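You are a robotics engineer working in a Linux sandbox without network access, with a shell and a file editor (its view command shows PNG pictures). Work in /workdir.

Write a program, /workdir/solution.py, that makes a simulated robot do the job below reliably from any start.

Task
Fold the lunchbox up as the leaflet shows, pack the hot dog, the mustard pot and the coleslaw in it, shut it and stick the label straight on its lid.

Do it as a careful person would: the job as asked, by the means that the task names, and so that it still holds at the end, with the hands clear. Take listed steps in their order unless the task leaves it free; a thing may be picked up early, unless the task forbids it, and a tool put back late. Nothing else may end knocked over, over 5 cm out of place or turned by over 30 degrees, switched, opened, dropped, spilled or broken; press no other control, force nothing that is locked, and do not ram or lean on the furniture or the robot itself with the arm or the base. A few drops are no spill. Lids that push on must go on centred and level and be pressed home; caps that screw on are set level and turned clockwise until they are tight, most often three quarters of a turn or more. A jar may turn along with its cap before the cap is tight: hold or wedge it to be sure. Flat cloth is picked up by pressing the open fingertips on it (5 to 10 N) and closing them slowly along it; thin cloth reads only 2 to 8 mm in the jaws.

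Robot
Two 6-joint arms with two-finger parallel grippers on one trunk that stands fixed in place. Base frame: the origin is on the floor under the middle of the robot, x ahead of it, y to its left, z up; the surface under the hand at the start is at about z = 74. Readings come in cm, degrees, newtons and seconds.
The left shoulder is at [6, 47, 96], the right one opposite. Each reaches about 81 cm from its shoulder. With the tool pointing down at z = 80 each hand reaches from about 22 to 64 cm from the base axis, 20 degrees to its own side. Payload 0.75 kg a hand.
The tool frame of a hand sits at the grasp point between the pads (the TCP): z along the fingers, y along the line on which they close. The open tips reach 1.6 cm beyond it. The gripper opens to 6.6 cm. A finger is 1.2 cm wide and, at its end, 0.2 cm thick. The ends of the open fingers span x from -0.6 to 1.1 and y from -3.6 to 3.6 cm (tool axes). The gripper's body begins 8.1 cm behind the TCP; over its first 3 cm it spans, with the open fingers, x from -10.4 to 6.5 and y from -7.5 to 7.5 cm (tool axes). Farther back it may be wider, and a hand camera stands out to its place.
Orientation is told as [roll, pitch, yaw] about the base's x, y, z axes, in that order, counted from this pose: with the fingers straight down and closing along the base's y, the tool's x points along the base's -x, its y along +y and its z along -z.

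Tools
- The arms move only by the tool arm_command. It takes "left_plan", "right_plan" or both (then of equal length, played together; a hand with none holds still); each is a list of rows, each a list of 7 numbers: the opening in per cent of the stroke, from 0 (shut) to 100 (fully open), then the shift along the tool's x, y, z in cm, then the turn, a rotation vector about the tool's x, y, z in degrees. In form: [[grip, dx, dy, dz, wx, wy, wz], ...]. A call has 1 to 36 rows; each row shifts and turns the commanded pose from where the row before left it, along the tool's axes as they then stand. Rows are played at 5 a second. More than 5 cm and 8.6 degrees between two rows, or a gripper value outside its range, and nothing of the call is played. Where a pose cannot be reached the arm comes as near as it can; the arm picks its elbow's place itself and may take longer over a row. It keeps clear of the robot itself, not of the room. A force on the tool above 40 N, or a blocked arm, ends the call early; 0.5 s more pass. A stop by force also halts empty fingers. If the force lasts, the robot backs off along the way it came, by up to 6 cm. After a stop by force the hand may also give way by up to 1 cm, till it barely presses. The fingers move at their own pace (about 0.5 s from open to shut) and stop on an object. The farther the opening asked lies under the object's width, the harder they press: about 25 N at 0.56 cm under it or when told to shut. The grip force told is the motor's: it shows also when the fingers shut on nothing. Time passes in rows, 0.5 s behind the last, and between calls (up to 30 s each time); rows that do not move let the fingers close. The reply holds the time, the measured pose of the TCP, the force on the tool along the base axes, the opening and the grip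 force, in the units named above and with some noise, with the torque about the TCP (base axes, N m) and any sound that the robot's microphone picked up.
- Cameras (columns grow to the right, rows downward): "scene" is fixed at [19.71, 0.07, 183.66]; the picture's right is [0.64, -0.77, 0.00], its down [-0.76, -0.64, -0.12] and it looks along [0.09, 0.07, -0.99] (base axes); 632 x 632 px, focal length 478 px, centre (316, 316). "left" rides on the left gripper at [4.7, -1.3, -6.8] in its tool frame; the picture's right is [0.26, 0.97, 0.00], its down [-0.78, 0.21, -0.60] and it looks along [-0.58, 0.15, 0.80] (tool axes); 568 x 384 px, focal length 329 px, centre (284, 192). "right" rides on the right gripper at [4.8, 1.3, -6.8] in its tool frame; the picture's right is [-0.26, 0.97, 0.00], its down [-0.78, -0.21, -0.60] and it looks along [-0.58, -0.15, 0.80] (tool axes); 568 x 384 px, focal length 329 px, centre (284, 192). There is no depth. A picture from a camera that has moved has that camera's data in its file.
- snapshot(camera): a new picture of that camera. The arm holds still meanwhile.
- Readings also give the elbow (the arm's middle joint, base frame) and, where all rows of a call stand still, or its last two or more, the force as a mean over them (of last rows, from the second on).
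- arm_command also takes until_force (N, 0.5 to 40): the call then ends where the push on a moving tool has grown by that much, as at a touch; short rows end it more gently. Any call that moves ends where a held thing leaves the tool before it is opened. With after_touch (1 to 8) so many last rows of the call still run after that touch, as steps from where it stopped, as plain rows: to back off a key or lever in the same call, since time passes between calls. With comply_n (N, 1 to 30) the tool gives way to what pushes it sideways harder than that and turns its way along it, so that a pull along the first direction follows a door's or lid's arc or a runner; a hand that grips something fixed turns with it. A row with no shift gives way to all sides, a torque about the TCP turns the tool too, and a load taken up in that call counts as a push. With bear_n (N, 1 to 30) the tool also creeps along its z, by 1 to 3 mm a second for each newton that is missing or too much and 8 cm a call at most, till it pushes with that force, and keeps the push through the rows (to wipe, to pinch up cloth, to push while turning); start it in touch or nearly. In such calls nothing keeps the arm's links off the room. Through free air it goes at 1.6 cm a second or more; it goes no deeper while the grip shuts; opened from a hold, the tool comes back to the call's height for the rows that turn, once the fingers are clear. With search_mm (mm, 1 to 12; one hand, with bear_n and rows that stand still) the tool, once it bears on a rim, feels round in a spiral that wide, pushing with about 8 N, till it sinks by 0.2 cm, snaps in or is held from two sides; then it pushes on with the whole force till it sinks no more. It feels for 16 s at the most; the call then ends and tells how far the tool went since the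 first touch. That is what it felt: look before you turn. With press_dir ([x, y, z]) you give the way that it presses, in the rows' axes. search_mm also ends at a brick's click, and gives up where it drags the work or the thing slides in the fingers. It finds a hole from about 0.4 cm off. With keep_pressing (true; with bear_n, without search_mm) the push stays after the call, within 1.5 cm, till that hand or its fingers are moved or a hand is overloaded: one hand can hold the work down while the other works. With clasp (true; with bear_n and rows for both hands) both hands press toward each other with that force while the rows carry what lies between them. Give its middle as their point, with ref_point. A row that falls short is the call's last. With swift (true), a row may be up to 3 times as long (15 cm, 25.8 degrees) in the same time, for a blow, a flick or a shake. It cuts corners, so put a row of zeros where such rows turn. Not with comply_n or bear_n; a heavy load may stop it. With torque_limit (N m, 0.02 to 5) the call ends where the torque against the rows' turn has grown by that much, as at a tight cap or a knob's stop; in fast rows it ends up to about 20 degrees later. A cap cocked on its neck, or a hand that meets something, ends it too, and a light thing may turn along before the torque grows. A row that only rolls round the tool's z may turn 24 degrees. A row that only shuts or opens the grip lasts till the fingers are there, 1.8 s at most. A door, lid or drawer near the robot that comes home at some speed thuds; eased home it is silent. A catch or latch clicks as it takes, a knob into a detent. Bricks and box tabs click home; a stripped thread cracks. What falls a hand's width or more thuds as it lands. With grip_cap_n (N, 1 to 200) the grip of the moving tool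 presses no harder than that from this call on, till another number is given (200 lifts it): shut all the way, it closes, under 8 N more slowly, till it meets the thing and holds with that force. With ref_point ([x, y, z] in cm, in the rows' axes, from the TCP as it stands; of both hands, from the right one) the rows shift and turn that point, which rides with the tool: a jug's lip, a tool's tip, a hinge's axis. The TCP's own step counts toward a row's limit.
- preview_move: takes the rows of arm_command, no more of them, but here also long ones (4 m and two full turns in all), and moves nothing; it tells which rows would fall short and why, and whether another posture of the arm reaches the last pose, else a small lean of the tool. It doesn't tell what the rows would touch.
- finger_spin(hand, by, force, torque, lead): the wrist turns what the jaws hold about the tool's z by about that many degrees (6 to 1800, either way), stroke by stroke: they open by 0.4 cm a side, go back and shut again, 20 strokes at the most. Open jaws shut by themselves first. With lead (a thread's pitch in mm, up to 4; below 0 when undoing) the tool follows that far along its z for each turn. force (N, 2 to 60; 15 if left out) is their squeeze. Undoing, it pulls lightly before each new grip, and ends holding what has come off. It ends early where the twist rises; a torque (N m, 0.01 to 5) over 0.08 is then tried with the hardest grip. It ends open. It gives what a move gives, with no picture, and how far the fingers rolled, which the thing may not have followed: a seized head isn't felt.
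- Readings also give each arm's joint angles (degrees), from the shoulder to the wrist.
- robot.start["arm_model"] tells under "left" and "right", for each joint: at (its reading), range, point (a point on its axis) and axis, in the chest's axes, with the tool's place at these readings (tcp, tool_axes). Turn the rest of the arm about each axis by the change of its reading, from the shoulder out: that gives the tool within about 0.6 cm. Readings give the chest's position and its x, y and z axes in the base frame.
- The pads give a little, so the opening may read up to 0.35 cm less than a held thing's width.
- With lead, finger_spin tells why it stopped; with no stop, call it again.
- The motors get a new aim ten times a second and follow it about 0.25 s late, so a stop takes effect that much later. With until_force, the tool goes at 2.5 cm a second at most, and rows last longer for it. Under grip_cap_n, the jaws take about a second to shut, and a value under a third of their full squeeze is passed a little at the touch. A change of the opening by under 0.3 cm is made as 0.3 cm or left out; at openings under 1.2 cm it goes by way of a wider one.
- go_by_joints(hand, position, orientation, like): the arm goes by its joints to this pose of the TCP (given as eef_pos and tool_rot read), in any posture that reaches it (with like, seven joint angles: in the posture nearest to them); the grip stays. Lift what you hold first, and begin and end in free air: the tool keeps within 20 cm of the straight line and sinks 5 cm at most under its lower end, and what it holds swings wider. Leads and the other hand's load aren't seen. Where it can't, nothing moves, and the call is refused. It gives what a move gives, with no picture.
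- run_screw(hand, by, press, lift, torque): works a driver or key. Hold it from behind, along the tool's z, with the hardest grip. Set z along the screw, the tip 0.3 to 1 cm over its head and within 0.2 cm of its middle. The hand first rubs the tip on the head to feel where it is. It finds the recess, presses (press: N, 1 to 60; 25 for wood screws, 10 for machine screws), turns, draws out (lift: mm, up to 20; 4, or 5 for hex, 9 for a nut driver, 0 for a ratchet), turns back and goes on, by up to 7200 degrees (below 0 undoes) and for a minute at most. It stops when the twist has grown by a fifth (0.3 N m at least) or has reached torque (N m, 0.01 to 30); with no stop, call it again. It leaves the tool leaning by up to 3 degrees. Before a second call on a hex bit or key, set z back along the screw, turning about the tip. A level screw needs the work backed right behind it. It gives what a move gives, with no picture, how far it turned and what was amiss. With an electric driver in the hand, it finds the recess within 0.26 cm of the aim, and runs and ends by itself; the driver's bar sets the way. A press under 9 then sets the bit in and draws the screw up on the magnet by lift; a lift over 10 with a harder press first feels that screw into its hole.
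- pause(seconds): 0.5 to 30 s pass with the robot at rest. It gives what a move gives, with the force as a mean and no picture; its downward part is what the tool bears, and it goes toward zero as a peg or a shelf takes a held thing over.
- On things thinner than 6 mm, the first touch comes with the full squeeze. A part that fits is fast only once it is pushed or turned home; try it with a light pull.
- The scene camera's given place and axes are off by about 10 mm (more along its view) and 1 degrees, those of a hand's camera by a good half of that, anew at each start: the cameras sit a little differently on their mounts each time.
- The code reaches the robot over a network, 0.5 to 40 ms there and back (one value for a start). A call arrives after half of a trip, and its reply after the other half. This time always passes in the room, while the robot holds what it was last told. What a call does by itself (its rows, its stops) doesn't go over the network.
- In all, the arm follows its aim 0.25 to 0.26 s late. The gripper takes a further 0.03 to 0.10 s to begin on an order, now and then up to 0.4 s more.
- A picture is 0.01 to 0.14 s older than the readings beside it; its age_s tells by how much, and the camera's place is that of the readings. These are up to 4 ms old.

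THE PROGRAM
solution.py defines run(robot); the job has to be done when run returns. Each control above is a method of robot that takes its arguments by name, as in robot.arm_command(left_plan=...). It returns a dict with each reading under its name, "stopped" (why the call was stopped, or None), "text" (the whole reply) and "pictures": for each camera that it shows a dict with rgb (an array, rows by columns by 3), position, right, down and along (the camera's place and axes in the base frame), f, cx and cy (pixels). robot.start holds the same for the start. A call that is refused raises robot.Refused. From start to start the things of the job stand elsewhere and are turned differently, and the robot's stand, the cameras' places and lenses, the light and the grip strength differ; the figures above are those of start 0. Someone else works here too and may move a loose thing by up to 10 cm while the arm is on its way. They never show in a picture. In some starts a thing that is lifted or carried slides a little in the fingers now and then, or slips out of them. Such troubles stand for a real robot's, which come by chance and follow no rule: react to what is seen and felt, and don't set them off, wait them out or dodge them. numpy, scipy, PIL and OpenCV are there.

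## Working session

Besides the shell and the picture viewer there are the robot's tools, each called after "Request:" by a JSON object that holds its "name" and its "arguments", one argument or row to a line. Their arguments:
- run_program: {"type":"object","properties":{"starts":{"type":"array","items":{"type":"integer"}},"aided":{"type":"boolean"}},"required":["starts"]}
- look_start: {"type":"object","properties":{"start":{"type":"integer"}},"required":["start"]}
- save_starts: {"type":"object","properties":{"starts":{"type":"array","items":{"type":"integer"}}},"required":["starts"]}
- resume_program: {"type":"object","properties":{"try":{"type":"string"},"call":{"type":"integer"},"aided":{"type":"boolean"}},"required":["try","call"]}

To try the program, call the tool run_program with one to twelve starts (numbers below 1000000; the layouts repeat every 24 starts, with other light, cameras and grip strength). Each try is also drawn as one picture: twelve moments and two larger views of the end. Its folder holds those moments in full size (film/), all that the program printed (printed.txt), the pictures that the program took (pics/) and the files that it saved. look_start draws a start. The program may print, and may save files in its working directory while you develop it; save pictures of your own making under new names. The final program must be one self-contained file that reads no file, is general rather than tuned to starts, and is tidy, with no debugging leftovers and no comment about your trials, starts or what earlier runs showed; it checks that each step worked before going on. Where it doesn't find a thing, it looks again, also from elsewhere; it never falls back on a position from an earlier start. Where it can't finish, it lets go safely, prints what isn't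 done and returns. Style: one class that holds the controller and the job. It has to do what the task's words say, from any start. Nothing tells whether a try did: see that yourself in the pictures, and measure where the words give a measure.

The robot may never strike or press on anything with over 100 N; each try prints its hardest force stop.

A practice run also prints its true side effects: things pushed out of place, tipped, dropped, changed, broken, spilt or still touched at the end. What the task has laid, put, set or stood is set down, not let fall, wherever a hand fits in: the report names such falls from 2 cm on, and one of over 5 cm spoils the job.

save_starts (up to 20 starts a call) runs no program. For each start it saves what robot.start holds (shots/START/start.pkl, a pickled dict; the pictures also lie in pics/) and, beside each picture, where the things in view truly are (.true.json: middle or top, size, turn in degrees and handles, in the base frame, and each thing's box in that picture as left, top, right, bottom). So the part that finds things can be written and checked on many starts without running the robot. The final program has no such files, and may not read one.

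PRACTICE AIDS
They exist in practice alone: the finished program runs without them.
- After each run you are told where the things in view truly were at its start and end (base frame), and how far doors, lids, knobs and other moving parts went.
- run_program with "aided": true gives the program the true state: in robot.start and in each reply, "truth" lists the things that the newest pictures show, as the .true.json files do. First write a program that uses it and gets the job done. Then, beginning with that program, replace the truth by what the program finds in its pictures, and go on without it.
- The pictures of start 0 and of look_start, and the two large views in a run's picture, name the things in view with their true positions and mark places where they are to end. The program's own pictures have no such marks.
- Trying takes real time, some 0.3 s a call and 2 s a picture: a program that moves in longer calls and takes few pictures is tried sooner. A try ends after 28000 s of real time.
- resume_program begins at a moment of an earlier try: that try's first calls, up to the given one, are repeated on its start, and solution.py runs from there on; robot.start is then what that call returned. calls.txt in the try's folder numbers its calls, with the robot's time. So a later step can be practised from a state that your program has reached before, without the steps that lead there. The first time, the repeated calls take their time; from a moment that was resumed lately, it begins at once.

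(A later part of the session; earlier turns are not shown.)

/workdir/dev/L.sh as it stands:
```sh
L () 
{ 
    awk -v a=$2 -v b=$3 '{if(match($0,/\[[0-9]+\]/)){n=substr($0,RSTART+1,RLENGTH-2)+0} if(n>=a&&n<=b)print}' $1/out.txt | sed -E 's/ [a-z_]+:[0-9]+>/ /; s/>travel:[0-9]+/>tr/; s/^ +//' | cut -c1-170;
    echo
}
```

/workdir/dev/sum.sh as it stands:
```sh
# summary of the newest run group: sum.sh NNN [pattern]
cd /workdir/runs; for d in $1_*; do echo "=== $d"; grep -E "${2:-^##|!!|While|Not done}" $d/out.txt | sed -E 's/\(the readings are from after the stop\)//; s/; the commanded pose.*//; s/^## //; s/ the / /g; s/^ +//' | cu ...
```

Request:
{"name": "run_program", "arguments": {
  "starts": [26,29,30,31,32,34,45,47],
  "aided": true
}}

```text
start 26: the program ran to its end; ended at 758 s after 436 calls; force stops 1, the hardest at 40 N; side effects: none; picture: runs/129_start26/film.png
truly, at the start (base frame, cm): lunchbox middle [27.9, 9.6, 74.1], turned -116.0 degrees; hot dog middle [50.2, 36.2, 75.8], turned 175.0 degrees; lunchbox inside top [28.3, 9.4, 74.3], turned -116.0 degrees; mustard pot middle [50.7, 27.6, 75.3], turned -15.0 degrees; coleslaw middle [30.4, 42.4, 75.7], turned 15.0 degrees; label middle [34.7, -28.6, 81.5], turned -126.0 degrees; lunchbox right outer wall middle [21.9, -2.5, 74.1], turned to 0.0 degrees (shut 90.0, open 0.0); lunchbox right back ear middle [30.6, -6.1, 74.1], turned to 0.0 degrees (shut 90.0, open 0.0); lunchbox back wall middle [36.5, 5.3, 74.1], turned to -0.0 degrees (shut 90.0, open 0.0); lunchbox right wall top middle [20.4, -5.6, 74.1], turned to 0.0 degrees (shut 90.0, open 0.0); lunchbox right inner wall middle [18.8, -8.7, 74.1], turned to 0.0 degrees (shut 90.0, open 0.0); lunchbox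 front wall middle [19.4, 13.8, 74.1], turned to 0.0 degrees (shut 90.0, open 0.0); lunchbox right lid wing middle [39.9, -9.3, 74.1], turned to 0.0 degrees (shut 90.0, open 0.0); lunchbox lid middle [44.9, 1.1, 74.1], turned to -0.0 degrees (shut 90.0, open 0.0); lunchbox left back ear middle [42.1, 16.9, 74.1], turned to 0.0 degrees (shut 90.0, open 0.0); lunchbox left outer wall middle [33.9, 21.7, 74.1], turned to 0.0 degrees (shut 90.0, open 0.0)
truly, at the end (base frame, cm): lunchbox middle [37.6, 11.9, 74.1], turned -90.0 degrees; hot dog middle [40.8, 12.0, 76.1], turned -89.0 degrees; lunchbox inside top [38.0, 11.9, 74.3], turned -90.0 degrees; mustard pot middle [36.0, 8.6, 76.3], turned 27.0 degrees; coleslaw middle [35.3, 15.8, 76.0], turned 13.0 degrees; label middle [34.7, -28.6, 81.5], turned -126.0 degrees; lunchbox left lid wing middle [44.4, 23.4, 86.8], turned to -3.3 degrees (shut 90.0, open 0.0); lunchbox tuck flap middle [44.5, 11.9, 95.7], turned to 0.1 degrees (shut 90.0, open 0.0); lunchbox right lid wing middle [44.3, 0.3, 86.8], turned to 0.0 degrees (shut 90.0, open 0.0); lunchbox left wall top middle [37.6, 21.9, 80.5], turned to 83.0 degrees (shut 90.0, open 0.0); lunchbox right wall top middle [37.6, 1.9, 80.5], turned to 82.8 degrees (shut 90.0, open 0.0); lunchbox lid middle [44.3, 11.9, 86.7], turned to -1.1 degrees (shut 90.0, open 0.0); lunchbox left front ear middle [34.0, 21.9, 77.2], turned to 89.6 degrees (shut 90.0, open 0.0); lunchbox left inner wall middle [37.6, 21.5, 77.4], turned to 96.3 degrees (shut 90.0, open 0.0); lunchbox left outer wall middle [37.6, 22.2, 77.3], turned to 89.6 degrees (shut 90.0, open 0.0); lunchbox right front ear middle [34.0, 1.9, 77.2], turned to 89.6 degrees (shut 90.0, open 0.0)
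truly, parts that move: lunchbox right outer wall turns from 90 (shut) to 0 (open) degrees: 0 at the start, 0 to 90.4 on the way, 89.6 at the end; lunchbox right back ear turns from 90 (shut) to 0 (open) degrees: 0 at the start, -51.3 to 148.2 on the way, 89.6 at the end; lunchbox back wall turns from 90 (shut) to 0 (open) degrees: -0 at the start, -0.1 to 153.9 on the way, 89.2 at the end; lunchbox right wall top turns from 90 (shut) to 0 (open) degrees: 0 at the start, 0 to 99.5 on the way, 82.8 at the end; lunchbox right inner wall turns from 90 (shut) to 0 (open) degrees: 0 at the start, -0.1 to 109.7 on the way, 96.5 at the end; lunchbox front wall turns from 90 (shut) to 0 (open) degrees: 0 at the start, 0 to 148.1 on the way, 89.4 at the end; lunchbox right lid wing turns from 90 (shut) to 0 (open) degrees: 0 at the start, -12.6 to 1.3 on the way, 0 at the end; lunchbox lid turns from 90 (shut) to 0 (open) degrees: -0 at the start, -4.8 to 13.5 on the way, -1.1 at the end

start 29: the program ran to its end; ended at 875 s after 460 calls; force stops 0; side effects: none; picture: runs/129_start29/film.png
truly, at the start (base frame, cm): lunchbox middle [28.4, 3.4, 74.1], turned -85.0 degrees; hot dog middle [28.0, 33.9, 75.8], turned -180.0 degrees; lunchbox inside top [28.8, 3.4, 74.3], turned -85.0 degrees; mustard pot middle [44.0, 47.1, 75.3], turned 131.0 degrees; coleslaw middle [42.8, 35.3, 75.7], turned 57.0 degrees; label middle [31.0, -33.8, 81.5], turned -111.0 degrees; lunchbox right outer wall middle [29.6, -10.1, 74.1], turned to 0.0 degrees (shut 90.0, open 0.0); lunchbox front wall middle [18.9, 2.6, 74.1], turned to 0.0 degrees (shut 90.0, open 0.0); lunchbox back wall middle [37.9, 4.2, 74.1], turned to -0.0 degrees (shut 90.0, open 0.0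); lunchbox right wall top middle [29.9, -13.5, 74.1], turned to 0.0 degrees (shut 90.0, open 0.0); lunchbox right front ear middle [20.1, -10.2, 74.1], turned to -0.0 degrees (shut 90.0, open 0.0); lunchbox right back ear middle [38.9, -8.6, 74.1], turned to 0.0 degrees (shut 90.0, open 0.0); lunchbox left inner wall middle [26.6, 23.7, 74.1], turned to 0.0 degrees (shut 90.0, open 0.0); lunchbox right inner wall middle [30.2, -16.9, 74.1], turned to 0.0 degrees (shut 90.0, open 0.0); lunchbox left wall top middle [26.9, 20.3, 74.1], turned to 0.0 degrees (shut 90.0, open 0.0); lunchbox left outer wall middle [27.2, 16.8, 74.1], turned to 0.0 degrees (shut 90.0, open 0.0)
truly, at the end (base frame, cm): label middle [37.3, 4.5, 80.4], turned -89.0 degrees; label feeder middle [33.5, -34.7, 77.7], turned -111.0 degrees; pink runner stone middle [35.0, -56.0, 74.9], turned -90.0 degrees; crank arm middle [43.1, -60.7, 76.8], turned -90.0 degrees; grey bed stone middle [35.0, -65.0, 74.9], turned -90.0 degrees; lunchbox left wall top middle [37.2, 16.3, 80.5], turned to 82.6 degrees (shut 90.0, open 0.0); mill bridge middle [48.5, -61.5, 76.4], turned -90.0 degrees; parts rest middle [46.5, -61.5, 74.8], turned -90.0 degrees; lunchbox left outer wall middle [37.2, 16.7, 77.3], turned to 89.6 degrees (shut 90.0, open 0.0); lunchbox left inner wall middle [37.2, 16.0, 77.4], turned to 96.7 degrees (shut 90.0, open 0.0); lunchbox left lid wing middle [37.2, 15.4, 77.9], turned to 92.3 degrees (shut 90.0, open 0.0); lunchbox lid middle [37.4, 6.3, 80.2], turned to 91.4 degrees (shut 90.0, open 0.0); lunchbox front wall middle [30.8, 6.2, 77.3], turned to 89.4 degrees (shut 90.0, open 0.0); lunchbox tuck flap middle [31.2, 6.2, 77.2], turned to 88.1 degrees (shut 90.0, open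 0.0)
truly, parts that move: lunchbox right outer wall turns from 90 (shut) to 0 (open) degrees: 0 at the start, 0 to 90.4 on the way, 89.6 at the end; lunchbox front wall turns from 90 (shut) to 0 (open) degrees: 0 at the start, 0 to 149.9 on the way, 89.4 at the end; lunchbox back wall turns from 90 (shut) to 0 (open) degrees: -0 at the start, -0.1 to 151.8 on the way, 90.7 at the end; lunchbox right wall top turns from 90 (shut) to 0 (open) degrees: 0 at the start, 0 to 99.5 on the way, 84.5 at the end; lunchbox right front ear turns from 90 (shut) to 0 (open) degrees: -0 at the start, -34.6 to 153.4 on the way, 89.6 at the end; lunchbox right back ear turns from 90 (shut) to 0 (open) degrees: 0 at the start, -43.5 to 147.9 on the way, 89.6 at the end; lunchbox left inner wall turns from 90 (shut) to 0 (open) degrees: 0 at the start, 0 to 110.2 on the way, 96.7 at the end; lunchbox right inner wall turns from 90 (shut) to 0 (open) degrees: 0 at the start, -0.1 to 107.9 on the way, 94.8 at the end

start 30: the program ran to its end; ended at 889 s after 463 calls; force stops 0; side effects: none; picture: runs/129_start30/film.png
truly, at the start (base frame, cm): lunchbox middle [30.9, 14.9, 74.2], turned -94.0 degrees; hot dog middle [38.7, 40.9, 76.0], turned -126.0 degrees; lunchbox inside top [31.3, 14.9, 74.3], turned -94.0 degrees; coleslaw middle [53.6, 40.9, 75.7], turned 58.0 degrees; label middle [33.7, -33.0, 81.5], turned -98.0 degrees; lunchbox right outer wall middle [30.1, 1.4, 74.2], turned to 0.0 degrees (shut 90.0, open 0.0); lunchbox right wall top middle [29.9, -2.0, 74.2], turned to -0.0 degrees (shut 90.0, open 0.0); lunchbox right inner wall middle [29.7, -5.5, 74.2], turned to -0.0 degrees (shut 90.0, open 0.0); lunchbox right front ear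 middle [20.7, 2.7, 74.2], turned to -0.0 degrees (shut 90.0, open 0.0); lunchbox right back ear middle [39.5, 1.5, 74.1], turned to 0.0 degrees (shut 90.0, open 0.0); lunchbox front wall middle [21.4, 15.5, 74.2], turned to -0.0 degrees (shut 90.0, open 0.0); lunchbox left inner wall middle [32.1, 35.3, 74.2], turned to -0.0 degrees (shut 90.0, open 0.0); lunchbox back wall middle [40.4, 14.3, 74.2], turned to 0.0 degrees (shut 90.0, open 0.0); lunchbox left wall top middle [31.9, 31.9, 74.2], turned to -0.0 degrees (shut 90.0, open 0.0); lunchbox right lid wing middle [49.2, 2.2, 74.2], turned to 0.0 degrees (shut 90.0, open 0.0); lunchbox left outer wall middle [31.7, 28.4, 74.2], turned to 0.0 degrees (shut 90.0, open 0.0)
truly, at the end (base frame, cm): lunchbox middle [37.7, 6.0, 74.1], turned -91.0 degrees; label middle [37.4, 4.3, 80.4], turned -91.0 degrees; label feeder middle [36.2, -33.4, 77.7], turned -98.0 degrees; pink runner stone middle [35.0, -56.0, 74.9], turned -90.0 degrees; crank arm middle [43.1, -60.7, 76.8], turned -90.0 degrees; mill bridge middle [48.5, -61.5, 76.4], turned -90.0 degrees; parts rest middle [46.5, -61.5, 74.8], turned -90.0 degrees; lunchbox left wall top middle [37.9, 16.1, 80.5], turned to 83.3 degrees (shut 90.0, open 0.0); lunchbox left outer wall middle [37.9, 16.4, 77.3], turned to 89.6 degrees (shut 90.0, open 0.0); lunchbox left inner wall middle [37.9, 15.7, 77.4], turned to 96.0 degrees (shut 90.0, open 0.0); lunchbox left lid wing middle [37.9, 15.2, 77.9], turned to 90.5 degrees (shut 90.0, open 0.0); lunchbox lid middle [37.8, 6.0, 80.2], turned to 91.4 degrees (shut 90.0, open 0.0); lunchbox front wall middle [31.3, 6.2, 77.3], turned to 89.3 degrees (shut 90.0, open 0.0); lunchbox tuck flap middle [31.6, 6.2,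 77.2], turned to 88.1 degrees (shut 90.0, open 0.0)
truly, parts that move: lunchbox right outer wall turns from 90 (shut) to 0 (open) degrees: 0 at the start, 0 to 90.4 on the way, 89.6 at the end; lunchbox right wall top turns from 90 (shut) to 0 (open) degrees: -0 at the start, -0 to 99.5 on the way, 84.2 at the end; lunchbox right inner wall turns from 90 (shut) to 0 (open) degrees: -0 at the start, -0 to 109.7 on the way, 95.1 at the end; lunchbox right front ear turns from 90 (shut) to 0 (open) degrees: -0 at the start, -31.2 to 142.7 on the way, 89.6 at the end; lunchbox right back ear turns from 90 (shut) to 0 (open) degrees: 0 at the start, -51.2 to 150.9 on the way, 89.6 at the end; lunchbox front wall turns from 90 (shut) to 0 (open) degrees: -0 at the start, -0 to 149.2 on the way, 89.3 at the end; lunchbox left inner wall turns from 90 (shut) to 0 (open) degrees: -0 at the start, -0 to 109.7 on the way, 96 at the end; lunchbox back wall turns from 90 (shut) to 0 (open) degrees: 0 at the start, -0.1 to 153.9 on the way, 90.7 at the end

start 31: the program ran to its end; ended at 963 s after 539 calls; force stops 0; side effects: none; picture: runs/129_start31/film.png
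truly, at the start (base frame, cm): lunchbox middle [33.2, 6.5, 74.1], turned -76.0 degrees; hot dog middle [29.1, 36.6, 75.8], turned -22.0 degrees; lunchbox inside top [33.6, 6.6, 74.3], turned -76.0 degrees; mustard pot middle [43.1, 29.3, 75.3], turned -20.0 degrees; coleslaw middle [43.0, 44.9, 75.7], turned -3.0 degrees; label middle [45.7, -31.7, 81.5], turned -66.0 degrees; lunchbox right front ear middle [27.2, -8.3, 74.1], turned to -0.0 degrees (shut 90.0, open 0.0); lunchbox left lid wing middle [48.8, 22.4, 74.1], turned to 0.0 degrees (shut 90.0, open 0.0); lunchbox right outer wall middle [36.5, -6.6, 74.1], turned to 0.0 degrees (shut 90.0, open 0.0); lunchbox front wall middle [24.0, 4.1, 74.1], turned to 0.0 degrees (shut 90.0, open 0.0); lunchbox left back ear middle [39.1, 21.3, 74.1], turned to 0.0 degrees (shut 90.0, open 0.0); lunchbox right wall top middle [37.4, -10.0, 74.1], turned to 0.0 degrees (shut 90.0, open 0.0); lunchbox right inner wall middle [38.2, -13.3, 74.1], turned to 0.0 degrees (shut 90.0, open 0.0); lunchbox left inner wall middle [28.1, 26.3, 74.1], turned to 0.0 degrees (shut 90.0, open 0.0); lunchbox left wall top middle [29.0, 22.9, 74.1], turned to 0.0 degrees (shut 90.0, open 0.0); lunchbox right back ear middle [45.5, -3.6, 74.1], turned to 0.0 degrees (shut 90.0, open 0.0)
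truly, at the end (base frame, cm): label middle [37.6, 3.9, 80.4], turned -91.0 degrees; thumb nut middle [25.0, -54.5, 74.8], turned 180.0 degrees; pink runner stone middle [35.0, -56.0, 74.9], turned -90.0 degrees; thumb nut middle [25.0, -60.5, 74.8], turned 180.0 degrees; crank arm middle [43.1, -60.7, 76.8], turned -90.0 degrees; label feeder middle [48.1, -30.6, 77.7], turned -66.0 degrees; grey bed stone middle [35.0, -65.0, 74.9], turned -90.0 degrees; catch cup middle [26.0, -68.0, 76.7], turned -90.0 degrees; mill bridge middle [48.5, -61.5, 76.4], turned -90.0 degrees; parts rest middle [46.5, -61.5, 74.8], turned -90.0 degrees; lunchbox left wall top middle [38.2, 15.6, 80.5], turned to 82.8 degrees (shut 90.0, open 0.0); lunchbox left outer wall middle [38.2, 16.0, 77.3], turned to 89.6 degrees (shut 90.0, open 0.0); lunchbox left inner wall middle [38.2, 15.3, 77.4], turned to 96.5 degrees (shut 90.0, open 0.0); lunchbox left lid wing middle [38.2, 14.7, 77.9], turned to 93.2 degrees (shut 90.0, open 0.0); lunchbox lid middle [38.0, 5.6, 80.2], turned to 91.4 degrees (shut 90.0, open 0.0); lunchbox front wall middle [31.4, 5.8, 77.3], turned to 89.3 degrees (shut 90.0, open 0.0)
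truly, parts that move: lunchbox right front ear turns from 90 (shut) to 0 (open) degrees: -0 at the start, -22.2 to 148.4 on the way, 89.6 at the end; lunchbox left lid wing turns from 90 (shut) to 0 (open) degrees: 0 at the start, -27.5 to 156.4 on the way, 93.2 at the end; lunchbox right outer wall turns from 90 (shut) to 0 (open) degrees: 0 at the start, 0 to 90.4 on the way, 89.6 at the end; lunchbox front wall turns from 90 (shut) to 0 (open) degrees: 0 at the start, 0 to 145.9 on the way, 89.3 at the end; lunchbox left back ear turns from 90 (shut) to 0 (open) degrees: 0 at the start, -39.1 to 148.9 on the way, 89.6 at the end; lunchbox right wall top turns from 90 (shut) to 0 (open) degrees: 0 at the start, 0 to 99.5 on the way, 83.9 at the end; lunchbox right inner wall turns from 90 (shut) to 0 (open) degrees: 0 at the start, 0 to 106.3 on the way, 95.4 at the end; lunchbox left inner wall turns from 90 (shut) to 0 (open) degrees: 0 at the start, 0 to 109.9 on the way, 96.5 at the end

start 32: the program ran to its end; ended at 961 s after 538 calls; force stops 0; side effects: none; picture: runs/129_start32/film.png
truly, at the start (base frame, cm): lunchbox middle [32.1, 5.8, 74.1], turned -73.0 degrees; hot dog middle [33.8, 42.2, 75.8], turned 40.0 degrees; lunchbox inside top [32.5, 5.9, 74.3], turned -73.0 degrees; mustard pot middle [58.5, 41.4, 75.3], turned 151.0 degrees; coleslaw middle [47.9, 34.2, 75.7], turned -7.0 degrees; label middle [33.4, -28.8, 81.5], turned -122.0 degrees; lunchbox right outer wall middle [35.9, -7.2, 74.1], turned to 0.0 degrees (shut 90.0, open 0.0); lunchbox right wall top middle [36.9, -10.5, 74.1], turned to 0.0 degrees (shut 90.0, open 0.0); lunchbox right back ear middle [44.8, -3.8, 74.1], turned to 0.0 degrees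 (shut 90.0, open 0.0); lunchbox right front ear middle [26.7, -9.2, 74.1], turned to -0.0 degrees (shut 90.0, open 0.0); lunchbox right inner wall middle [37.9, -13.8, 74.1], turned to 0.0 degrees (shut 90.0, open 0.0); lunchbox back wall middle [41.2, 8.5, 74.1], turned to -0.0 degrees (shut 90.0, open 0.0); lunchbox front wall middle [22.9, 3.1, 74.1], turned to 0.0 degrees (shut 90.0, open 0.0); lunchbox right lid wing middle [53.7, 0.2, 74.1], turned to 0.0 degrees (shut 90.0, open 0.0); lunchbox lid middle [50.2, 11.2, 74.1], turned to -0.0 degrees (shut 90.0, open 0.0); lunchbox left outer wall middle [28.2, 18.7, 74.1], turned to 0.0 degrees (shut 90.0, open 0.0)
truly, at the end (base frame, cm): lunchbox middle [38.4, 5.8, 74.1], turned -91.0 degrees; label middle [38.4, 3.9, 80.4], turned -91.0 degrees; label feeder middle [35.6, -30.1, 77.7], turned -122.0 degrees; thumb nut middle [25.0, -54.5, 74.8], turned -180.0 degrees; pink runner stone middle [35.0, -56.0, 74.9], turned -90.0 degrees; thumb nut middle [25.0, -60.5, 74.8], turned -180.0 degrees; crank arm middle [43.1, -60.7, 76.8], turned -90.0 degrees; grey bed stone middle [35.0, -65.0, 74.9], turned -90.0 degrees; catch cup middle [26.0, -68.0, 76.7], turned -90.0 degrees; mill bridge middle [48.5, -61.5, 76.4], turned -90.0 degrees; parts rest middle [46.5, -61.5, 74.8], turned -90.0 degrees; lunchbox left wall top middle [38.5, 15.9, 80.5], turned to 81.3 degrees (shut 90.0, open 0.0); lunchbox left outer wall middle [38.5, 16.2, 77.3], turned to 89.6 degrees (shut 90.0, open 0.0); lunchbox left inner wall middle [38.5, 15.5, 77.5], turned to 98.0 degrees (shut 90.0, open 0.0); lunchbox left lid wing middle [38.6, 14.9, 77.9], turned to 92.9 degrees (shut 90.0, open 0.0); lunchbox lid middle [38.5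, 5.8, 80.2], turned to 91.5 degrees (shut 90.0, open 0.0)
truly, parts that move: lunchbox right outer wall turns from 90 (shut) to 0 (open) degrees: 0 at the start, -0.1 to 90.4 on the way, 89.6 at the end; lunchbox right wall top turns from 90 (shut) to 0 (open) degrees: 0 at the start, 0 to 99.7 on the way, 83 at the end; lunchbox right back ear turns from 90 (shut) to 0 (open) degrees: 0 at the start, -56.3 to 151.7 on the way, 89.6 at the end; lunchbox right front ear turns from 90 (shut) to 0 (open) degrees: -0 at the start, -20.6 to 144.9 on the way, 89.6 at the end; lunchbox right inner wall turns from 90 (shut) to 0 (open) degrees: 0 at the start, -0.1 to 109.7 on the way, 96.3 at the end; lunchbox back wall turns from 90 (shut) to 0 (open) degrees: -0 at the start, -0 to 155.3 on the way, 90.7 at the end; lunchbox front wall turns from 90 (shut) to 0 (open) degrees: 0 at the start, 0 to 145.3 on the way, 89.4 at the end; lunchbox right lid wing turns from 90 (shut) to 0 (open) degrees: 0 at the start, -8.9 to 155.4 on the way, 92.2 at the end

start 34: the program ran to its end; ended at 956 s after 534 calls; force stops 0; side effects: lunch label is still touched; picture: runs/129_start34/film.png
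truly, at the start (base frame, cm): lunchbox middle [29.7, 15.2, 74.1], turned -62.0 degrees; hot dog middle [42.6, 34.9, 76.1], turned 15.0 degrees; lunchbox inside top [30.1, 15.4, 74.3], turned -62.0 degrees; mustard pot middle [54.4, 46.0, 75.3], turned 158.0 degrees; coleslaw middle [35.1, 45.7, 75.7], turned 1.0 degrees; label middle [42.4, -34.1, 81.5], turned -84.0 degrees; lunchbox right front ear middle [27.4, -0.6, 74.2], turned to -0.0 degrees (shut 90.0, open 0.0); lunchbox right outer wall middle [36.0, 3.2, 74.2], turned to -0.0 degrees (shut 90.0, open 0.0); lunchbox right wall top middle [37.6, 0.2, 74.2], turned to -0.0 degrees (shut 90.0, open 0.0); lunchbox front wall middle [21.3, 10.7, 74.1], turned to 0.0 degrees (shut 90.0, open 0.0); lunchbox right inner wall middle [39.2, -2.9, 74.2], turned to -0.0 degrees (shut 90.0, open 0.0); lunchbox right back ear middle [44.1, 8.2, 74.1], turned to 0.0 degrees (shut 90.0, open 0.0); lunchbox back wall middle [38.2, 19.6, 74.1], turned to -0.0 degrees (shut 90.0, open 0.0); lunchbox left back ear middle [32.1, 31.0, 74.2], turned to 0.0 degrees (shut 90.0, open 0.0); lunchbox left lid wing middle [41.2, 34.3, 74.1], turned to -0.0 degrees (shut 90.0, open 0.0); lunchbox left inner wall middle [20.2, 33.3, 74.2], turned to -0.0 degrees (shut 90.0, open 0.0)
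truly, at the end (base frame, cm): lunchbox middle [31.8, 6.9, 74.1], turned -91.0 degrees; label middle [24.5, -1.6, 98.2], turned 153.0 degrees; lunchbox left wall top middle [31.9, 17.0, 80.5], turned to 82.4 degrees (shut 90.0, open 0.0); lunchbox right wall top middle [31.6, -3.1, 80.5], turned to 82.1 degrees (shut 90.0, open 0.0); lunchbox left lid wing middle [31.8, 16.0, 78.1], turned to 93.0 degrees (shut 90.0, open 0.0); lunchbox right lid wing middle [31.5, -2.2, 78.1], turned to 91.1 degrees (shut 90.0, open 0.0); lunchbox left inner wall middle [31.9, 16.6, 77.4], turned to 96.9 degrees (shut 90.0, open 0.0); lunchbox left outer wall middle [31.9, 17.3, 77.3], turned to 89.6 degrees (shut 90.0, open 0.0); lunchbox right inner wall middle [31.6, -2.7, 77.4], turned to 97.2 degrees (shut 90.0, open 0.0); lunchbox right outer wall middle [31.6, -3.4, 77.3], turned to 89.6 degrees (shut 90.0, open 0.0); lunchbox lid middle [31.8, 6.9, 80.4], turned to 89.0 degrees (shut 90.0, open 0.0); lunchbox tuck flap middle [25.6, 7.0, 77.6], turned to 90.7 degrees (shut 90.0, open 0.0); lunchbox front wall middle [25.3, 7.0, 77.3], turned to 89.1 degrees (shut 90.0, open 0.0); lunchbox back wall middle [38.1, 6.8, 77.3], turned to 91.2 degrees (shut 90.0, open 0.0); label feeder middle [45.0, -33.8, 77.7], turned -84.0 degrees
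truly, parts that move: lunchbox right front ear turns from 90 (shut) to 0 (open) degrees: -0 at the start, -31.2 to 147.8 on the way, 89.6 at the end; lunchbox right outer wall turns from 90 (shut) to 0 (open) degrees: -0 at the start, -0 to 90.4 on the way, 89.6 at the end; lunchbox right wall top turns from 90 (shut) to 0 (open) degrees: -0 at the start, -0 to 99.5 on the way, 82.1 at the end; lunchbox front wall turns from 90 (shut) to 0 (open) degrees: 0 at the start, 0 to 149.2 on the way, 89.1 at the end; lunchbox right inner wall turns from 90 (shut) to 0 (open) degrees: -0 at the start, -0.1 to 110.2 on the way, 97.2 at the end; lunchbox right back ear turns from 90 (shut) to 0 (open) degrees: 0 at the start, -45.5 to 150 on the way, 89.6 at the end; lunchbox back wall turns from 90 (shut) to 0 (open) degrees: -0 at the start, -0.1 to 152.3 on the way, 91.2 at the end; lunchbox left back ear turns from 90 (shut) to 0 (open) degrees: 0 at the start, -45.5 to 148.7 on the way, 89.6 at the end

start 45: the program ran to its end; ended at 937 s after 498 calls; force stops 0; side effects: none; picture: runs/129_start45/film.png
truly, at the start (base frame, cm): lunchbox middle [29.0, -4.0, 74.1], turned -67.0 degrees; hot dog middle [31.1, 34.1, 75.8], turned -106.0 degrees; lunchbox inside top [29.4, -3.9, 74.3], turned -67.0 degrees; mustard pot middle [50.3, 39.5, 75.3], turned 86.0 degrees; coleslaw middle [49.6, 30.3, 75.7], turned 111.0 degrees; label middle [35.1, -35.0, 81.5], turned -74.0 degrees; lunchbox back wall middle [37.8, -0.3, 74.1], turned to -0.0 degrees (shut 90.0, open 0.0); lunchbox right back ear middle [42.7, -12.2, 74.1], turned to 0.0 degrees (shut 90.0, open 0.0); lunchbox right outer wall middle [34.3, -16.5, 74.1], turned to 0.0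 degrees (shut 90.0, open 0.0); lunchbox lid middle [46.5, 3.4, 74.1], turned to -0.0 degrees (shut 90.0, open 0.0); lunchbox front wall middle [20.3, -7.8, 74.1], turned to 0.0 degrees (shut 90.0, open 0.0); lunchbox right wall top middle [35.7, -19.7, 74.1], turned to 0.0 degrees (shut 90.0, open 0.0); lunchbox left back ear middle [32.7, 11.5, 74.1], turned to 0.0 degrees (shut 90.0, open 0.0); lunchbox right lid wing middle [51.1, -7.2, 74.1], turned to 0.0 degrees (shut 90.0, open 0.0); lunchbox left outer wall middle [23.8, 8.4, 74.1], turned to 0.0 degrees (shut 90.0, open 0.0); lunchbox right front ear middle [25.4, -19.6, 74.1], turned to -0.0 degrees (shut 90.0, open 0.0)
truly, at the end (base frame, cm): lunchbox middle [37.3, 6.3, 74.1], turned -91.0 degrees; label middle [37.2, 4.5, 80.4], turned -90.0 degrees; label feeder middle [37.6, -34.3, 77.7], turned -74.0 degrees; thumb nut middle [25.0, -59.5, 74.8], turned 180.0 degrees; pink runner stone middle [35.0, -61.0, 74.9], turned -90.0 degrees; lunchbox left wall top middle [37.5, 16.3, 80.5], turned to 84.2 degrees (shut 90.0, open 0.0); crank arm middle [43.1, -65.7, 76.8], turned -90.0 degrees; lunchbox left outer wall middle [37.5, 16.6, 77.3], turned to 89.6 degrees (shut 90.0, open 0.0); lunchbox left inner wall middle [37.5, 15.9, 77.4], turned to 95.1 degrees (shut 90.0, open 0.0); lunchbox left lid wing middle [37.5, 15.4, 77.9], turned to 91.4 degrees (shut 90.0, open 0.0); mill bridge middle [48.5, -66.5, 76.4], turned -90.0 degrees; parts rest middle [46.5, -66.5, 74.8], turned -90.0 degrees; lunchbox lid middle [37.4, 6.3, 80.2], turned to 91.0 degrees (shut 90.0, open 0.0); lunchbox front wall middle [30.9, 6.4, 77.3], turned to 89.2 degrees (shut 90.0, open 0.0); lunchbox tuck flap middle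 [31.2, 6.4, 77.2], turned to 88.6 degrees (shut 90.0, open 0.0)
truly, parts that move: lunchbox back wall turns from 90 (shut) to 0 (open) degrees: -0 at the start, -0.1 to 154.5 on the way, 91.1 at the end; lunchbox right back ear turns from 90 (shut) to 0 (open) degrees: 0 at the start, -53.3 to 150.1 on the way, 89.6 at the end; lunchbox right outer wall turns from 90 (shut) to 0 (open) degrees: 0 at the start, 0 to 90.4 on the way, 89.6 at the end; lunchbox lid turns from 90 (shut) to 0 (open) degrees: -0 at the start, -5.6 to 91 on the way, 91 at the end; lunchbox front wall turns from 90 (shut) to 0 (open) degrees: 0 at the start, 0 to 146.7 on the way, 89.2 at the end; lunchbox right wall top turns from 90 (shut) to 0 (open) degrees: 0 at the start, 0 to 99.6 on the way, 84.4 at the end; lunchbox left back ear turns from 90 (shut) to 0 (open) degrees: 0 at the start, -53.3 to 150 on the way, 89.6 at the end; lunchbox right lid wing turns from 90 (shut) to 0 (open) degrees: 0 at the start, -10 to 155.3 on the way, 92.5 at the end

start 47: the program ran to its end; ended at 916 s after 484 calls; force stops 1, the hardest at 40 N; side effects: none; picture: runs/129_start47/film.png
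truly, at the start (base frame, cm): lunchbox middle [23.4, 13.4, 74.1], turned -92.0 degrees; hot dog middle [24.3, 39.5, 76.0], turned 84.0 degrees; lunchbox inside top [23.8, 13.4, 74.3], turned -92.0 degrees; mustard pot middle [52.9, 41.7, 75.3], turned 43.0 degrees; coleslaw middle [40.3, 34.9, 75.7], turned 99.0 degrees; label middle [38.6, -28.8, 81.5], turned -71.0 degrees; lunchbox right back ear middle [32.3, 0.1, 74.1], turned to 0.0 degrees (shut 90.0, open 0.0); lunchbox right outer wall middle [22.9, -0.1, 74.1], turned to 0.0 degrees (shut 90.0, open 0.0); lunchbox right wall top middle [22.7, -3.6, 74.1], turned to 0.0 degrees (shut 90.0, open 0.0); lunchbox right inner wall middle [22.6, -7.0, 74.1], turned to 0.0 degrees (shut 90.0, open 0.0); lunchbox back wall middle [33.0, 13.0, 74.1], turned to -0.0 degrees (shut 90.0, open 0.0); lunchbox right lid wing middle [42.0, 1.0, 74.1], turned to 0.0 degrees (shut 90.0, open 0.0); lunchbox lid middle [42.4, 12.6, 74.1], turned to -0.0 degrees (shut 90.0, open 0.0); lunchbox left back ear middle [33.4, 25.8, 74.1], turned to 0.0 degrees (shut 90.0, open 0.0); lunchbox tuck flap middle [51.4, 12.2, 74.1], turned to -0.0 degrees (shut 90.0, open 0.0); lunchbox left outer wall middle [24.0, 26.9, 74.2], turned to 0.0 degrees (shut 90.0, open 0.0)
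truly, at the end (base frame, cm): label middle [38.0, 3.6, 80.4], turned -92.0 degrees; pink runner stone middle [35.0, -56.0, 74.9], turned -90.0 degrees; label feeder middle [41.1, -27.9, 77.7], turned -71.0 degrees; crank arm middle [43.1, -60.7, 76.8], turned -90.0 degrees; grey bed stone middle [35.0, -65.0, 74.9], turned -90.0 degrees; catch cup middle [26.0, -68.0, 76.7], turned -90.0 degrees; mill bridge middle [48.5, -61.5, 76.4], turned -90.0 degrees; lunchbox left wall top middle [38.3, 15.6, 80.5], turned to 82.3 degrees (shut 90.0, open 0.0); parts rest middle [46.5, -61.5, 74.8], turned -90.0 degrees; lunchbox left outer wall middle [38.3, 16.0, 77.3], turned to 89.6 degrees (shut 90.0, open 0.0); lunchbox left inner wall middle [38.3, 15.3, 77.4], turned to 97.0 degrees (shut 90.0, open 0.0); lunchbox left lid wing middle [38.3, 14.7, 77.9], turned to 92.4 degrees (shut 90.0, open 0.0); lunchbox lid middle [38.0, 5.6, 80.2], turned to 91.5 degrees (shut 90.0, open 0.0); lunchbox front wall middle [31.5, 5.8, 77.3], turned to 89.4 degrees (shut 90.0, open 0.0); lunchbox tuck flap middle [31.8, 5.8, 77.2], turned to 88.1 degrees (shut 90.0, open 0.0); lunchbox right wall top middle [37.6, -4.4, 80.5], turned to 82.9 degrees (shut 90.0, open 0.0)
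truly, parts that move: lunchbox right back ear turns from 90 (shut) to 0 (open) degrees: 0 at the start, -38.1 to 150.6 on the way, 89.6 at the end; lunchbox right outer wall turns from 90 (shut) to 0 (open) degrees: 0 at the start, 0 to 90.4 on the way, 89.6 at the end; lunchbox right wall top turns from 90 (shut) to 0 (open) degrees: 0 at the start, 0 to 99.5 on the way, 82.9 at the end; lunchbox right inner wall turns from 90 (shut) to 0 (open) degrees: 0 at the start, -0.1 to 109.7 on the way, 96.4 at the end; lunchbox back wall turns from 90 (shut) to 0 (open) degrees: -0 at the start, -0.1 to 150.4 on the way, 90.7 at the end; lunchbox right lid wing turns from 90 (shut) to 0 (open) degrees: 0 at the start, -11.5 to 156.8 on the way, 93.4 at the end; lunchbox lid turns from 90 (shut) to 0 (open) degrees: -0 at the start, -5.7 to 91.5 on the way, 91.5 at the end; lunchbox left back ear turns from 90 (shut) to 0 (open) degrees: 0 at the start, -38.3 to 150.4 on the way, 89.6 at the end
```

```bash
cd /workdir; sh dev/sum.sh 129 'While|Not done|force|CRASH|## end|packed'
```

```text
=== 129_start26
!! stopped in row 11 (left hand): force on tool passed its limit at 40 N  (hand on other arm);While trying to pack mustard pot: stopped in row 11 (left hand): force on tool passed its limit at 40 N  (hand on other arm);While trying to pack mustard pot: mustard pot is not in box;end [436] 758s real 966s;
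=== 129_start29
The lunchbox is packed and labelled.;end [460] 875s real 1225s;
=== 129_start30
The lunchbox is packed and labelled.;end [463] 889s real 1220s;
=== 129_start31
The lunchbox is packed and labelled.;end [539] 963s real 1334s;
=== 129_start32
The lunchbox is packed and labelled.;end [538] 961s real 1265s;
=== 129_start34
While trying to lay label on lid: out of reach;While trying to lay label on lid: label is not to be seen;end [534] 956s real 1312s;
=== 129_start45
The lunchbox is packed and labelled.;end [498] 938s real 1219s;
=== 129_start47
!! stopped in row 2 (left hand): force on tool passed its limit at 40 N ;While trying to make room: stopped in row 2 (left hand): force on tool passed its limit at 40 N ;The lunchbox is packed and labelled.;end [484] 916s real 1211s;
```

```bash
cd /workdir; sh dev/sum.sh 129 | grep -A1 -E 'start(26|34|47)'; cd runs; . ../dev/L.sh; n=$(grep -n 'pack the mustard' 129_start26/out.txt | head -1 | cut -d: -f1); grep -E '^## ' 129_start26/out.txt | tail -5
```

```text
=== 129_start26
[0] 0s find blank;[30] 46s make room;!! stopped in row 4 (left hand): held thing left tool;[132] 168s make room;[138] 174s raise back wall;[185] 292s raise front wall;[198] 328s fold right ears;[217] 374s fold left ears;[241] 426s lock left side;!! stopped in row 13 (left hand): held thing left tool;!! heard: click, click;[276] 491s lock right side;!! stopped in row 13 (right hand): held thing left tool;!! heard: click, click;[323] 580s pack hot dog;[358] 640s pack coleslaw;[382] 676s pack mustard pot;!! left hand out of reach, approached as far as arm can: row 10 (row 10: arm would meet other arm; short by 2.0 cm and 4.0 degrees);!! stopped in row 11 (left hand): force on tool passed its limit at 40 N  (hand on other arm);While trying to pack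 mustard pot: stopped in row 11 (left hand): force on tool passed its limit at 40 N  (hand on other arm);[397] 695s take stock;[405] 708s pack mustard pot;While trying to pack mustard pot: mustard pot is not in box;[428] 745s take stock;[436] 758s pack mustard pot;end [436] 758s real 966s;
--
=== 129_start34
[0] 0s find blank;[30] 45s make room;[118] 146s make room;[140] 168s raise back wall;[187] 285s raise front wall;[200] 321s fold right ears;[219] 368s fold left ears;[243] 418s lock left side;!! heard: click, click;[275] 481s lock right side;!! heard: click, click;[319] 564s pack hot dog;[354] 624s pack coleslaw;[380] 675s pack mustard pot;[403] 712s fold right wing;[420] 757s fold left wing;[443] 809s fold tuck flap;[455] 831s shut lid;[478] 866s shut lid;[497] 895s lay label on lid;!! right hand out of reach, approached as far as arm can: row 23 (row 23: arm would meet robot's body; short by 0.4 cm and 1.0 degrees);While trying to lay label on lid: out of reach;[510] 926s take stock;[518] 938s lay label on lid;While trying to lay label on lid: label is not to be seen;[526] 947s take stock;[534] 956s lay label on lid;end [534] 956s real 1312s;
--
=== 129_start47
[0] 0s find blank;[30] 45s make room;!! stopped in row 2 (left hand): force on tool passed its limit at 40 N ;While trying to make room: stopped in row 2 (left hand): force on tool passed its limit at 40 N ;[76] 109s take stock;[84] 123s make room;[106] 145s raise back wall;[153] 259s raise front wall;[166] 295s fold right ears;[186] 348s fold left ears;[210] 400s lock left side;!! heard: click, click;[242] 461s lock right side;!! stopped in row 14 (right hand): held thing left tool;!! heard: click, click;[289] 548s pack hot dog;[324] 608s pack coleslaw;[348] 645s pack mustard pot;[371] 681s fold right wing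;[388] 726s fold left wing;[409] 773s fold tuck flap;[421] 795s shut lid;!! stopped in row 4 (left hand): held thing left tool;[443] 828s lay label on lid;[467] 879s press label on;[480] 909s let go;end [484] 916s real 1211s;
## [397] 695s take stock
## [405] 708s pack the mustard pot
## [428] 745s take stock
## [436] 758s pack the mustard pot
## end [436] 758s real 966s
```

```bash
cd /workdir/runs; . ../dev/L.sh; L 129_start26 382 428 | cut -c1-170; echo; L 129_start34 455 510 | cut -c1-170; echo; L 129_start47 66 77 | cut -c1-190
```

```text
* coleslaw[382] (35.4 15.6 88.7) err(0.0 -0.4 88.7)
## [382] 676s pack the mustard pot
[383] 678.2 survey:952>tr L(-6.0 12.5 25.9) e(-0 -1 -1) F(9 -3 0) g6.44 R(-5.6 -12.7 26.1) e(-1 -2 1) F(-4 -10 -2) g6.44
* fit[386] q0.33 true(37.7 12.1 -0.7) err(0.0 -0.0 -0.6) lO~90(-8)
[387] 680.9 seek_food:1004>tr L(-8.2 31.2 26.9) e(1 -1 -1) F(2 -1 -7) g6.44
* mustard pot[388] None true(61.6 46.0 0.0)
[389] 683.1 seek_food:1004>tr L(-14.2 28.4 27.1) e(1 1 1) F(1 0 -7) g6.44
* mustard pot[390] None true(61.6 46.0 0.0)
[391] 685.1 seek_food:1004>tr L(6.8 26.4 27.1) e(-1 -4 1) F(-12 0 -4) g6.44
* mustard pot[392] None true(61.6 46.0 0.0)
[393] 687.8 seek_food:1004>tr L(-12.5 6.4 27.0) e(-0 1 0) F(9 -10 4) g6.44
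* mustard pot[394] None true(61.6 46.0 0.0)
[395] 691.6 seek_food:1004>tr L(5.1 4.6 26.7) e(-2 -1 -3) F(0 -1 4) g6.44
* mustard pot[396] None true(61.6 46.0 0.0)
[397] 695.2 seek_food:1004>tr L(2.6 -6.9 31.0) e(87 86 40) F(12 -9 10) g6.44
!! left hand out of reach, approached as far as the arm can: row 10 (row 10: the arm would meet the other arm; short by 2.0 cm and 4.0 degrees)
!! stopped in row 11 (left hand): the force on the tool passed its limit at 40 N (the readings are from after the stop) (hand on the other arm); the commanded pose is now
While trying to pack the mustard pot: stopped in row 11 (left hand): the force on the tool passed its limit at 40 N (the readings are from after the stop) (hand on the ot
## [397] 695s take stock
[398] 699.0 <genexpr>:1861>take_stock:1844>let_go:1840>tr L(-8.5 31.7 24.6) e(-0 0 6) F(8 -2 3) g6.44
[400] 703.8 <genexpr>:1861>take_stock:1844>let_go:1840>tr R(-6.2 -55.7 23.9) e(2 5 -1) F(8 1 3) g6.44
[402] 708.5 <genexpr>:1861>take_stock:1847>survey:952>tr L(-5.4 12.7 26.0) e(3 0 -0) F(-8 3 -4) g6.44 R(-5.6 -12.3 26.3) e(-0 4 3) F(-7 -10 -2) g6.44
* fit[405] q0.37 true(37.7 12.1 -0.7) err(-0.1 0.0 0.2) Lid=-1 T=0 lO~90(-8) lW=-3 rW=0
## [405] 708s pack the mustard pot
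[406] 711.4 survey:952>tr L(-5.5 12.6 25.9) e(1 -0 -1) F(10 -3 3) g6.44 R(-5.6 -12.4 26.3) e(-0 3 3) F(-9 -9 -4) g6.44
* fit[409] q0.37 true(37.7 12.1 -0.7) err(0.0 0.0 0.2) lO~90(-8)
[410] 713.6 seek_food:1004>tr L(-7.6 31.4 27.4) e(1 0 4) F(-0 -1 -7) g6.44
* mustard pot[411] (61.8 46.1 0.0) err(0.2 0.0 0.0)
[412] 716.1 pick:1087>tr L(16.2 35.1 17.3) e(2 1 3) F(-18 -2 -3) g6.44
* mustard pot[413] (61.2 46.2 0.0) err(-0.4 0.1 0.0)
[414] 718.5 pick:1099>tr L(23.5 34.2 8.1) e(1 -1 1) F(16 -0 -2) g6.44
* mustard pot[415] (61.3 45.9 0.0) err(-0.3 -0.1 0.0)
[416] 720.2 pick:1102 L(23.2 34.2 0.8) e(-3 -0 -2) F(2 -0 4) g6.44
[417] 723.8 pick:1103 L(23.0 34.2 0.6) e(-4 -0 -4) F(-1 -0 4) g3.92
[418] 724.5 pick:1105>carry:1109 L(23.0 34.2 1.9) e(-5 -1 -3) F(1 -0 -7) g3.92
[419] 729.4 carry:1109 L(-3.2 25.0 5.3) e(-2 0 -1) F(10 -3 -6) g3.92
[420] 733.3 carry:1109 L(-1.6 -4.1 8.2) e(2 -1 -1) F(-6 11 0) g3.92
[421] 735.0 set_down:1115>carry:1109 L(-2.0 -3.8 1.1) e(-3 2 -1) F(1 -0 3) g3.92
[422] 736.4 set_down:1116 L(-2.0 -3.7 1.0) e(-3 3 -3) F(3 -6 -5) g5.22
[423] 738.9 pack:1592 L(-4.1 0.9 8.6) e(1 -1 -0) F(7 -10 -4) g5.22
[424] 742.3 look_inside:1562>survey:952>tr L(-6.0 12.7 26.1) e(-2 -0 1) F(9 -3 0) g6.44
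* fit[426] q0.34 true(37.7 12.1 -0.7) err(0.0 -0.4 -0.1) lO~90(-8)
[427] 744.6 look_inside:1563>tr L(-3.6 2.1 17.9) e(0 -1 -1) F(-7 7 -1) g6.44
* mustard pot[428] None true(36.1 8.8 0.0)
While trying to pack the mustard pot: the mustard pot is not in the box
## [428] 745s take stock


* fit[455] q0.34 true(38.2 6.1 0.1) err(0.3 0.1 0.4) Lid=1(+4) T=56 rO~90(-8)
## [455] 831s shut the lid
[456] 834.5 release_box:1398 R(-6.8 -5.5 10.9) e(2 0 -2) F(-0 -1 -6) g4.05
[457] 838.2 survey:952>tr L(-5.2 12.2 26.1) e(4 -2 1) F(-4 6 -3) g6.39 R(-5.6 -12.4 25.9) e(-0 1 -1) F(-8 -11 -4) g6.44
* fit[460] q0.36 true(38.2 6.2 0.1) err(0.3 0.1 0.2) lO~90(-8) rO~90(-8)
[461] 842.7 travel:596 L(6.7 -1.4 23.2) e(3 1 -1) F(-12 13 -5) g6.39 R(10.1 -14.2 10.0) e(1 -2 -0) F(-15 -7 4) g0.00
[462] 844.3 shut_lid:1684 R(7.0 -6.0 4.5) e(-1 0 0) F(3 1 3) g0.00
[463] 847.1 shut_lid:1687 L(1.0 -1.5 15.0) e(0 0 -7) F(2 -3 8) g6.39
[464] 848.6 shut_lid:1691 L(-0.3 -1.4 14.1) e(5 1 7) F(8 -6 1) g4.83
[465] 849.8 shut_lid:1691 L(-1.7 -1.5 11.8) e(1 0 2) F(9 -9 4) g4.97
[466] 850.9 shut_lid:1691 L(-2.3 -1.5 10.3) e(2 0 6) F(8 -8 6) g5.06
[467] 852.3 shut_lid:1691 L(-2.8 -1.6 8.8) e(3 -1 3) F(4 -2 17) g5.13
[468] 853.9 shut_lid:1693 L(-4.2 -1.9 8.8) e(3 -4 7) F(2 2 5) g6.60
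[469] 856.8 shut_lid:1694 L(-3.8 -2.1 9.8) e(21 -6 31) F(-2 13 34) g6.60
[470] 858.8 shut_lid:1696 L(-5.5 -1.4 12.7) e(5 1 0) F(0 -1 -6) g6.60 R(9.9 -14.1 9.7) e(-1 -1 -3) F(18 7 -6) g0.00
[471] 862.3 survey:952>tr L(-5.2 12.5 25.8) e(4 -0 -2) F(6 -8 1) g6.60 R(-8.6 -16.5 32.7) e(-1 2 -3) F(9 11 5) g6.60
* fit[474] q0.11 true(31.1 7.0 0.1) err(1.0 0.1 -7.1) Lid=16(+14) T=58(-56) lO~90(-8)
[475] 866.5 survey:952>tr L(1.7 11.1 28.9) e(4 -0 -1) F(-12 6 -5) g6.60 R(0.9 -11.5 28.9) e(-2 -2 -1) F(-14 -10 -5) g6.60
* fit[478] q0.34 true(31.1 7.0 0.1) err(0.4 0.0 -0.9) Lid=16 T=58(-6) lO~90(-8) rO~90(-8)
## [478] 866s shut the lid
[479] 871.3 survey:952>tr L(-5.1 12.5 26.1) e(4 -0 1) F(7 -7 3) g6.60 R(-5.7 -12.5 25.7) e(-1 -0 -3) F(6 13 3) g6.60
* fit[482] q0.34 true(31.1 7.0 0.1) err(0.4 0.1 -0.1) lO~90(-8) rO~90(-8)
[483] 874.1 travel:593 L(3.2 -1.6 22.1) e(3 -1 1) F(-6 9 -2) g6.30
[484] 877.9 travel:593 R(10.0 -14.1 9.8) e(-0 -1 -2) F(-10 -6 4) g0.00
[485] 879.4 shut_lid:1684 R(6.9 -6.1 4.1) e(-2 -1 -4) F(2 1 4) g0.00
[486] 881.5 shut_lid:1687 L(0.8 -1.5 15.0) e(-2 -0 -7) F(0 -1 6) g6.33
[487] 882.9 shut_lid:1691 L(-0.6 -1.2 12.5) e(1 3 -9) F(4 -7 5) g4.99
[488] 884.0 shut_lid:1691 L(-1.5 -1.4 12.3) e(3 1 8) F(5 -9 0) g4.95
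[489] 885.2 shut_lid:1691 L(-2.7 -1.7 9.8) e(-1 -2 1) F(-1 0 8) g4.99
[490] 886.1 shut_lid:1691 L(-3.2 -1.5 8.4) e(-1 -0 -1) F(0 -2 5) g4.99
[491] 887.6 shut_lid:1693 L(-4.1 -1.8 8.7) e(4 -3 6) F(2 -0 -4) g6.60
[492] 890.6 shut_lid:1694 L(-5.7 -1.5 6.8) e(2 -0 1) F(-4 8 4) g6.60
[493] 892.5 shut_lid:1696 L(-5.6 -1.6 12.8) e(4 -1 1) F(-1 0 -6) g6.60 R(9.9 -14.1 9.9) e(-1 -1 -1) F(10 7 -6) g0.00
[494] 895.3 survey:952>tr L(-5.5 12.6 25.9) e(0 1 -1) F(6 -9 1) g6.60 R(-7.8 -16.8 32.7) e(-4 0 -3) F(8 8 2) g6.60
* fit[497] q0.38 true(31.0 6.9 -0.1) err(-0.1 0.1 -0.5) Lid=89 T=91(-6) lO~90(-8)
## [497] 895s lay the label on the lid
[498] 898.6 take_label:1739>seek_label:1036>tr R(-1.9 -39.7 28.8) e(-3 1 -2) F(10 5 1) g6.60
* label[499] (42.0 -34.1 7.7) err(0.4 0.0 1.7)
[500] 900.5 take_label:1740>tr R(9.6 -41.4 21.0) e(-2 -0 -0) F(-10 -2 -1) g6.60
* label[501] (41.9 -34.0 6.9) err(0.4 0.1 0.9)
[502] 905.7 take_label:1747>tr R(7.2 -41.4 12.5) e(-3 -1 -2) F(8 5 -3) g6.60
[503] 907.1 take_label:1748 R(7.2 -41.4 8.6) e(-2 -0 -1) F(2 -0 4) g6.60
[504] 913.0 take_label:1749 R(8.1 -41.3 9.0) e(4 0 3) F(6 -3 8) g0.00
[505] 916.8 take_label:1751 R(13.2 -40.6 19.4) e(-1 0 -0) F(2 1 -8) g0.00
[506] 917.5 survey:952>tr L(-5.4 12.7 25.9) e(1 2 -1) F(6 -6 1) g6.60
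* fit[508] q0.33 true(30.9 6.9 -0.2) err(0.0 0.1 -0.1) lO~90(-8) rO~90(-8)
[509] 920.4 travel:596 L(-0.9 36.8 27.9) e(3 -1 -1) F(8 -1 2) g6.60
[510] 925.6 show_label:1760 R(-2.0 -2.9 15.9) e(19 -9 -2) F(-1 -13 5) g0.00
!! right hand out of reach, approached as far as the arm can: row 23 (row 23: the arm would meet the robot's body; short by 0.4 cm and 1.0 degrees)
While trying to lay the label on the lid: out of reach
## [510] 926s take stock


[66] 98.2 put_aside:1173>set_down:1116 L(27.0 33.9 0.6) e(-4 2 -4) F(4 0 -4) g6.60
[67] 99.3 put_aside:1175 L(27.5 34.0 7.1) e(2 3 1) F(-1 -0 -6) g6.60
[68] 102.5 survey:952>tr L(0.1 15.8 26.0) e(1 1 -0) F(8 -2 1) g6.60 R(1.3 -15.2 26.1) e(1 1 1) F(-6 -14 -4) g6.60
* fit[71] q0.44 true(23.4 13.4 -2.3) err(-0.0 -0.0 0.1) 
[72] 105.6 slide_blank:1207>tr L(3.7 12.7 2.1) e(-3 2 -1) F(3 -1 4) g0.00 R(10.0 -7.9 2.3) e(-0 1 1) F(-9 -17 3) g0.00
[73] 106.5 slide_blank:1208 L(3.6 12.7 0.4) e(-4 2 2) F(-3 6 26) g0.00 R(10.1 -8.0 0.4) e(1 -0 2) F(-7 -12 7) g0.00
[74] 107.4 slide_blank:1210 L(3.6 12.7 0.4) e(-4 2 0) F(1 -0 -0) g0.00 R(10.1 -8.1 0.4) e(1 -1 -0) F(-2 -3 -0) g0.00
[75] 108.4 slide_blank:1210 L(4.6 11.8 0.4) e(-5 4 -0) F(-13 16 24) g0.00 R(10.9 -8.9 0.3) e(-3 1 -0) F(7 16 4) g0.00
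[76] 109.3 slide_blank:1210 L(4.9 11.4 0.5) e(-13 11 1) F(5 -4 1) g0.00 R(11.2 -9.2 0.4) e(-12 8 0) F(-7 -11 1) g0.00
!! stopped in row 2 (left hand): the force on the tool passed its limit at 40 N (the readings are from after the stop); the commanded pose is now the measured one
While trying to make room: stopped in row 2 (left hand): the force on the tool passed its limit at 40 N (the readings are from after the stop); the commanded pose is now 
## [76] 109s take stock
[77] 111.8 <genexpr>:1861>take_stock:1844>let_go:1840>tr L(5.3 30.9 24.6) e(-1 1 6) F(1 -2 -7) g6.58
```

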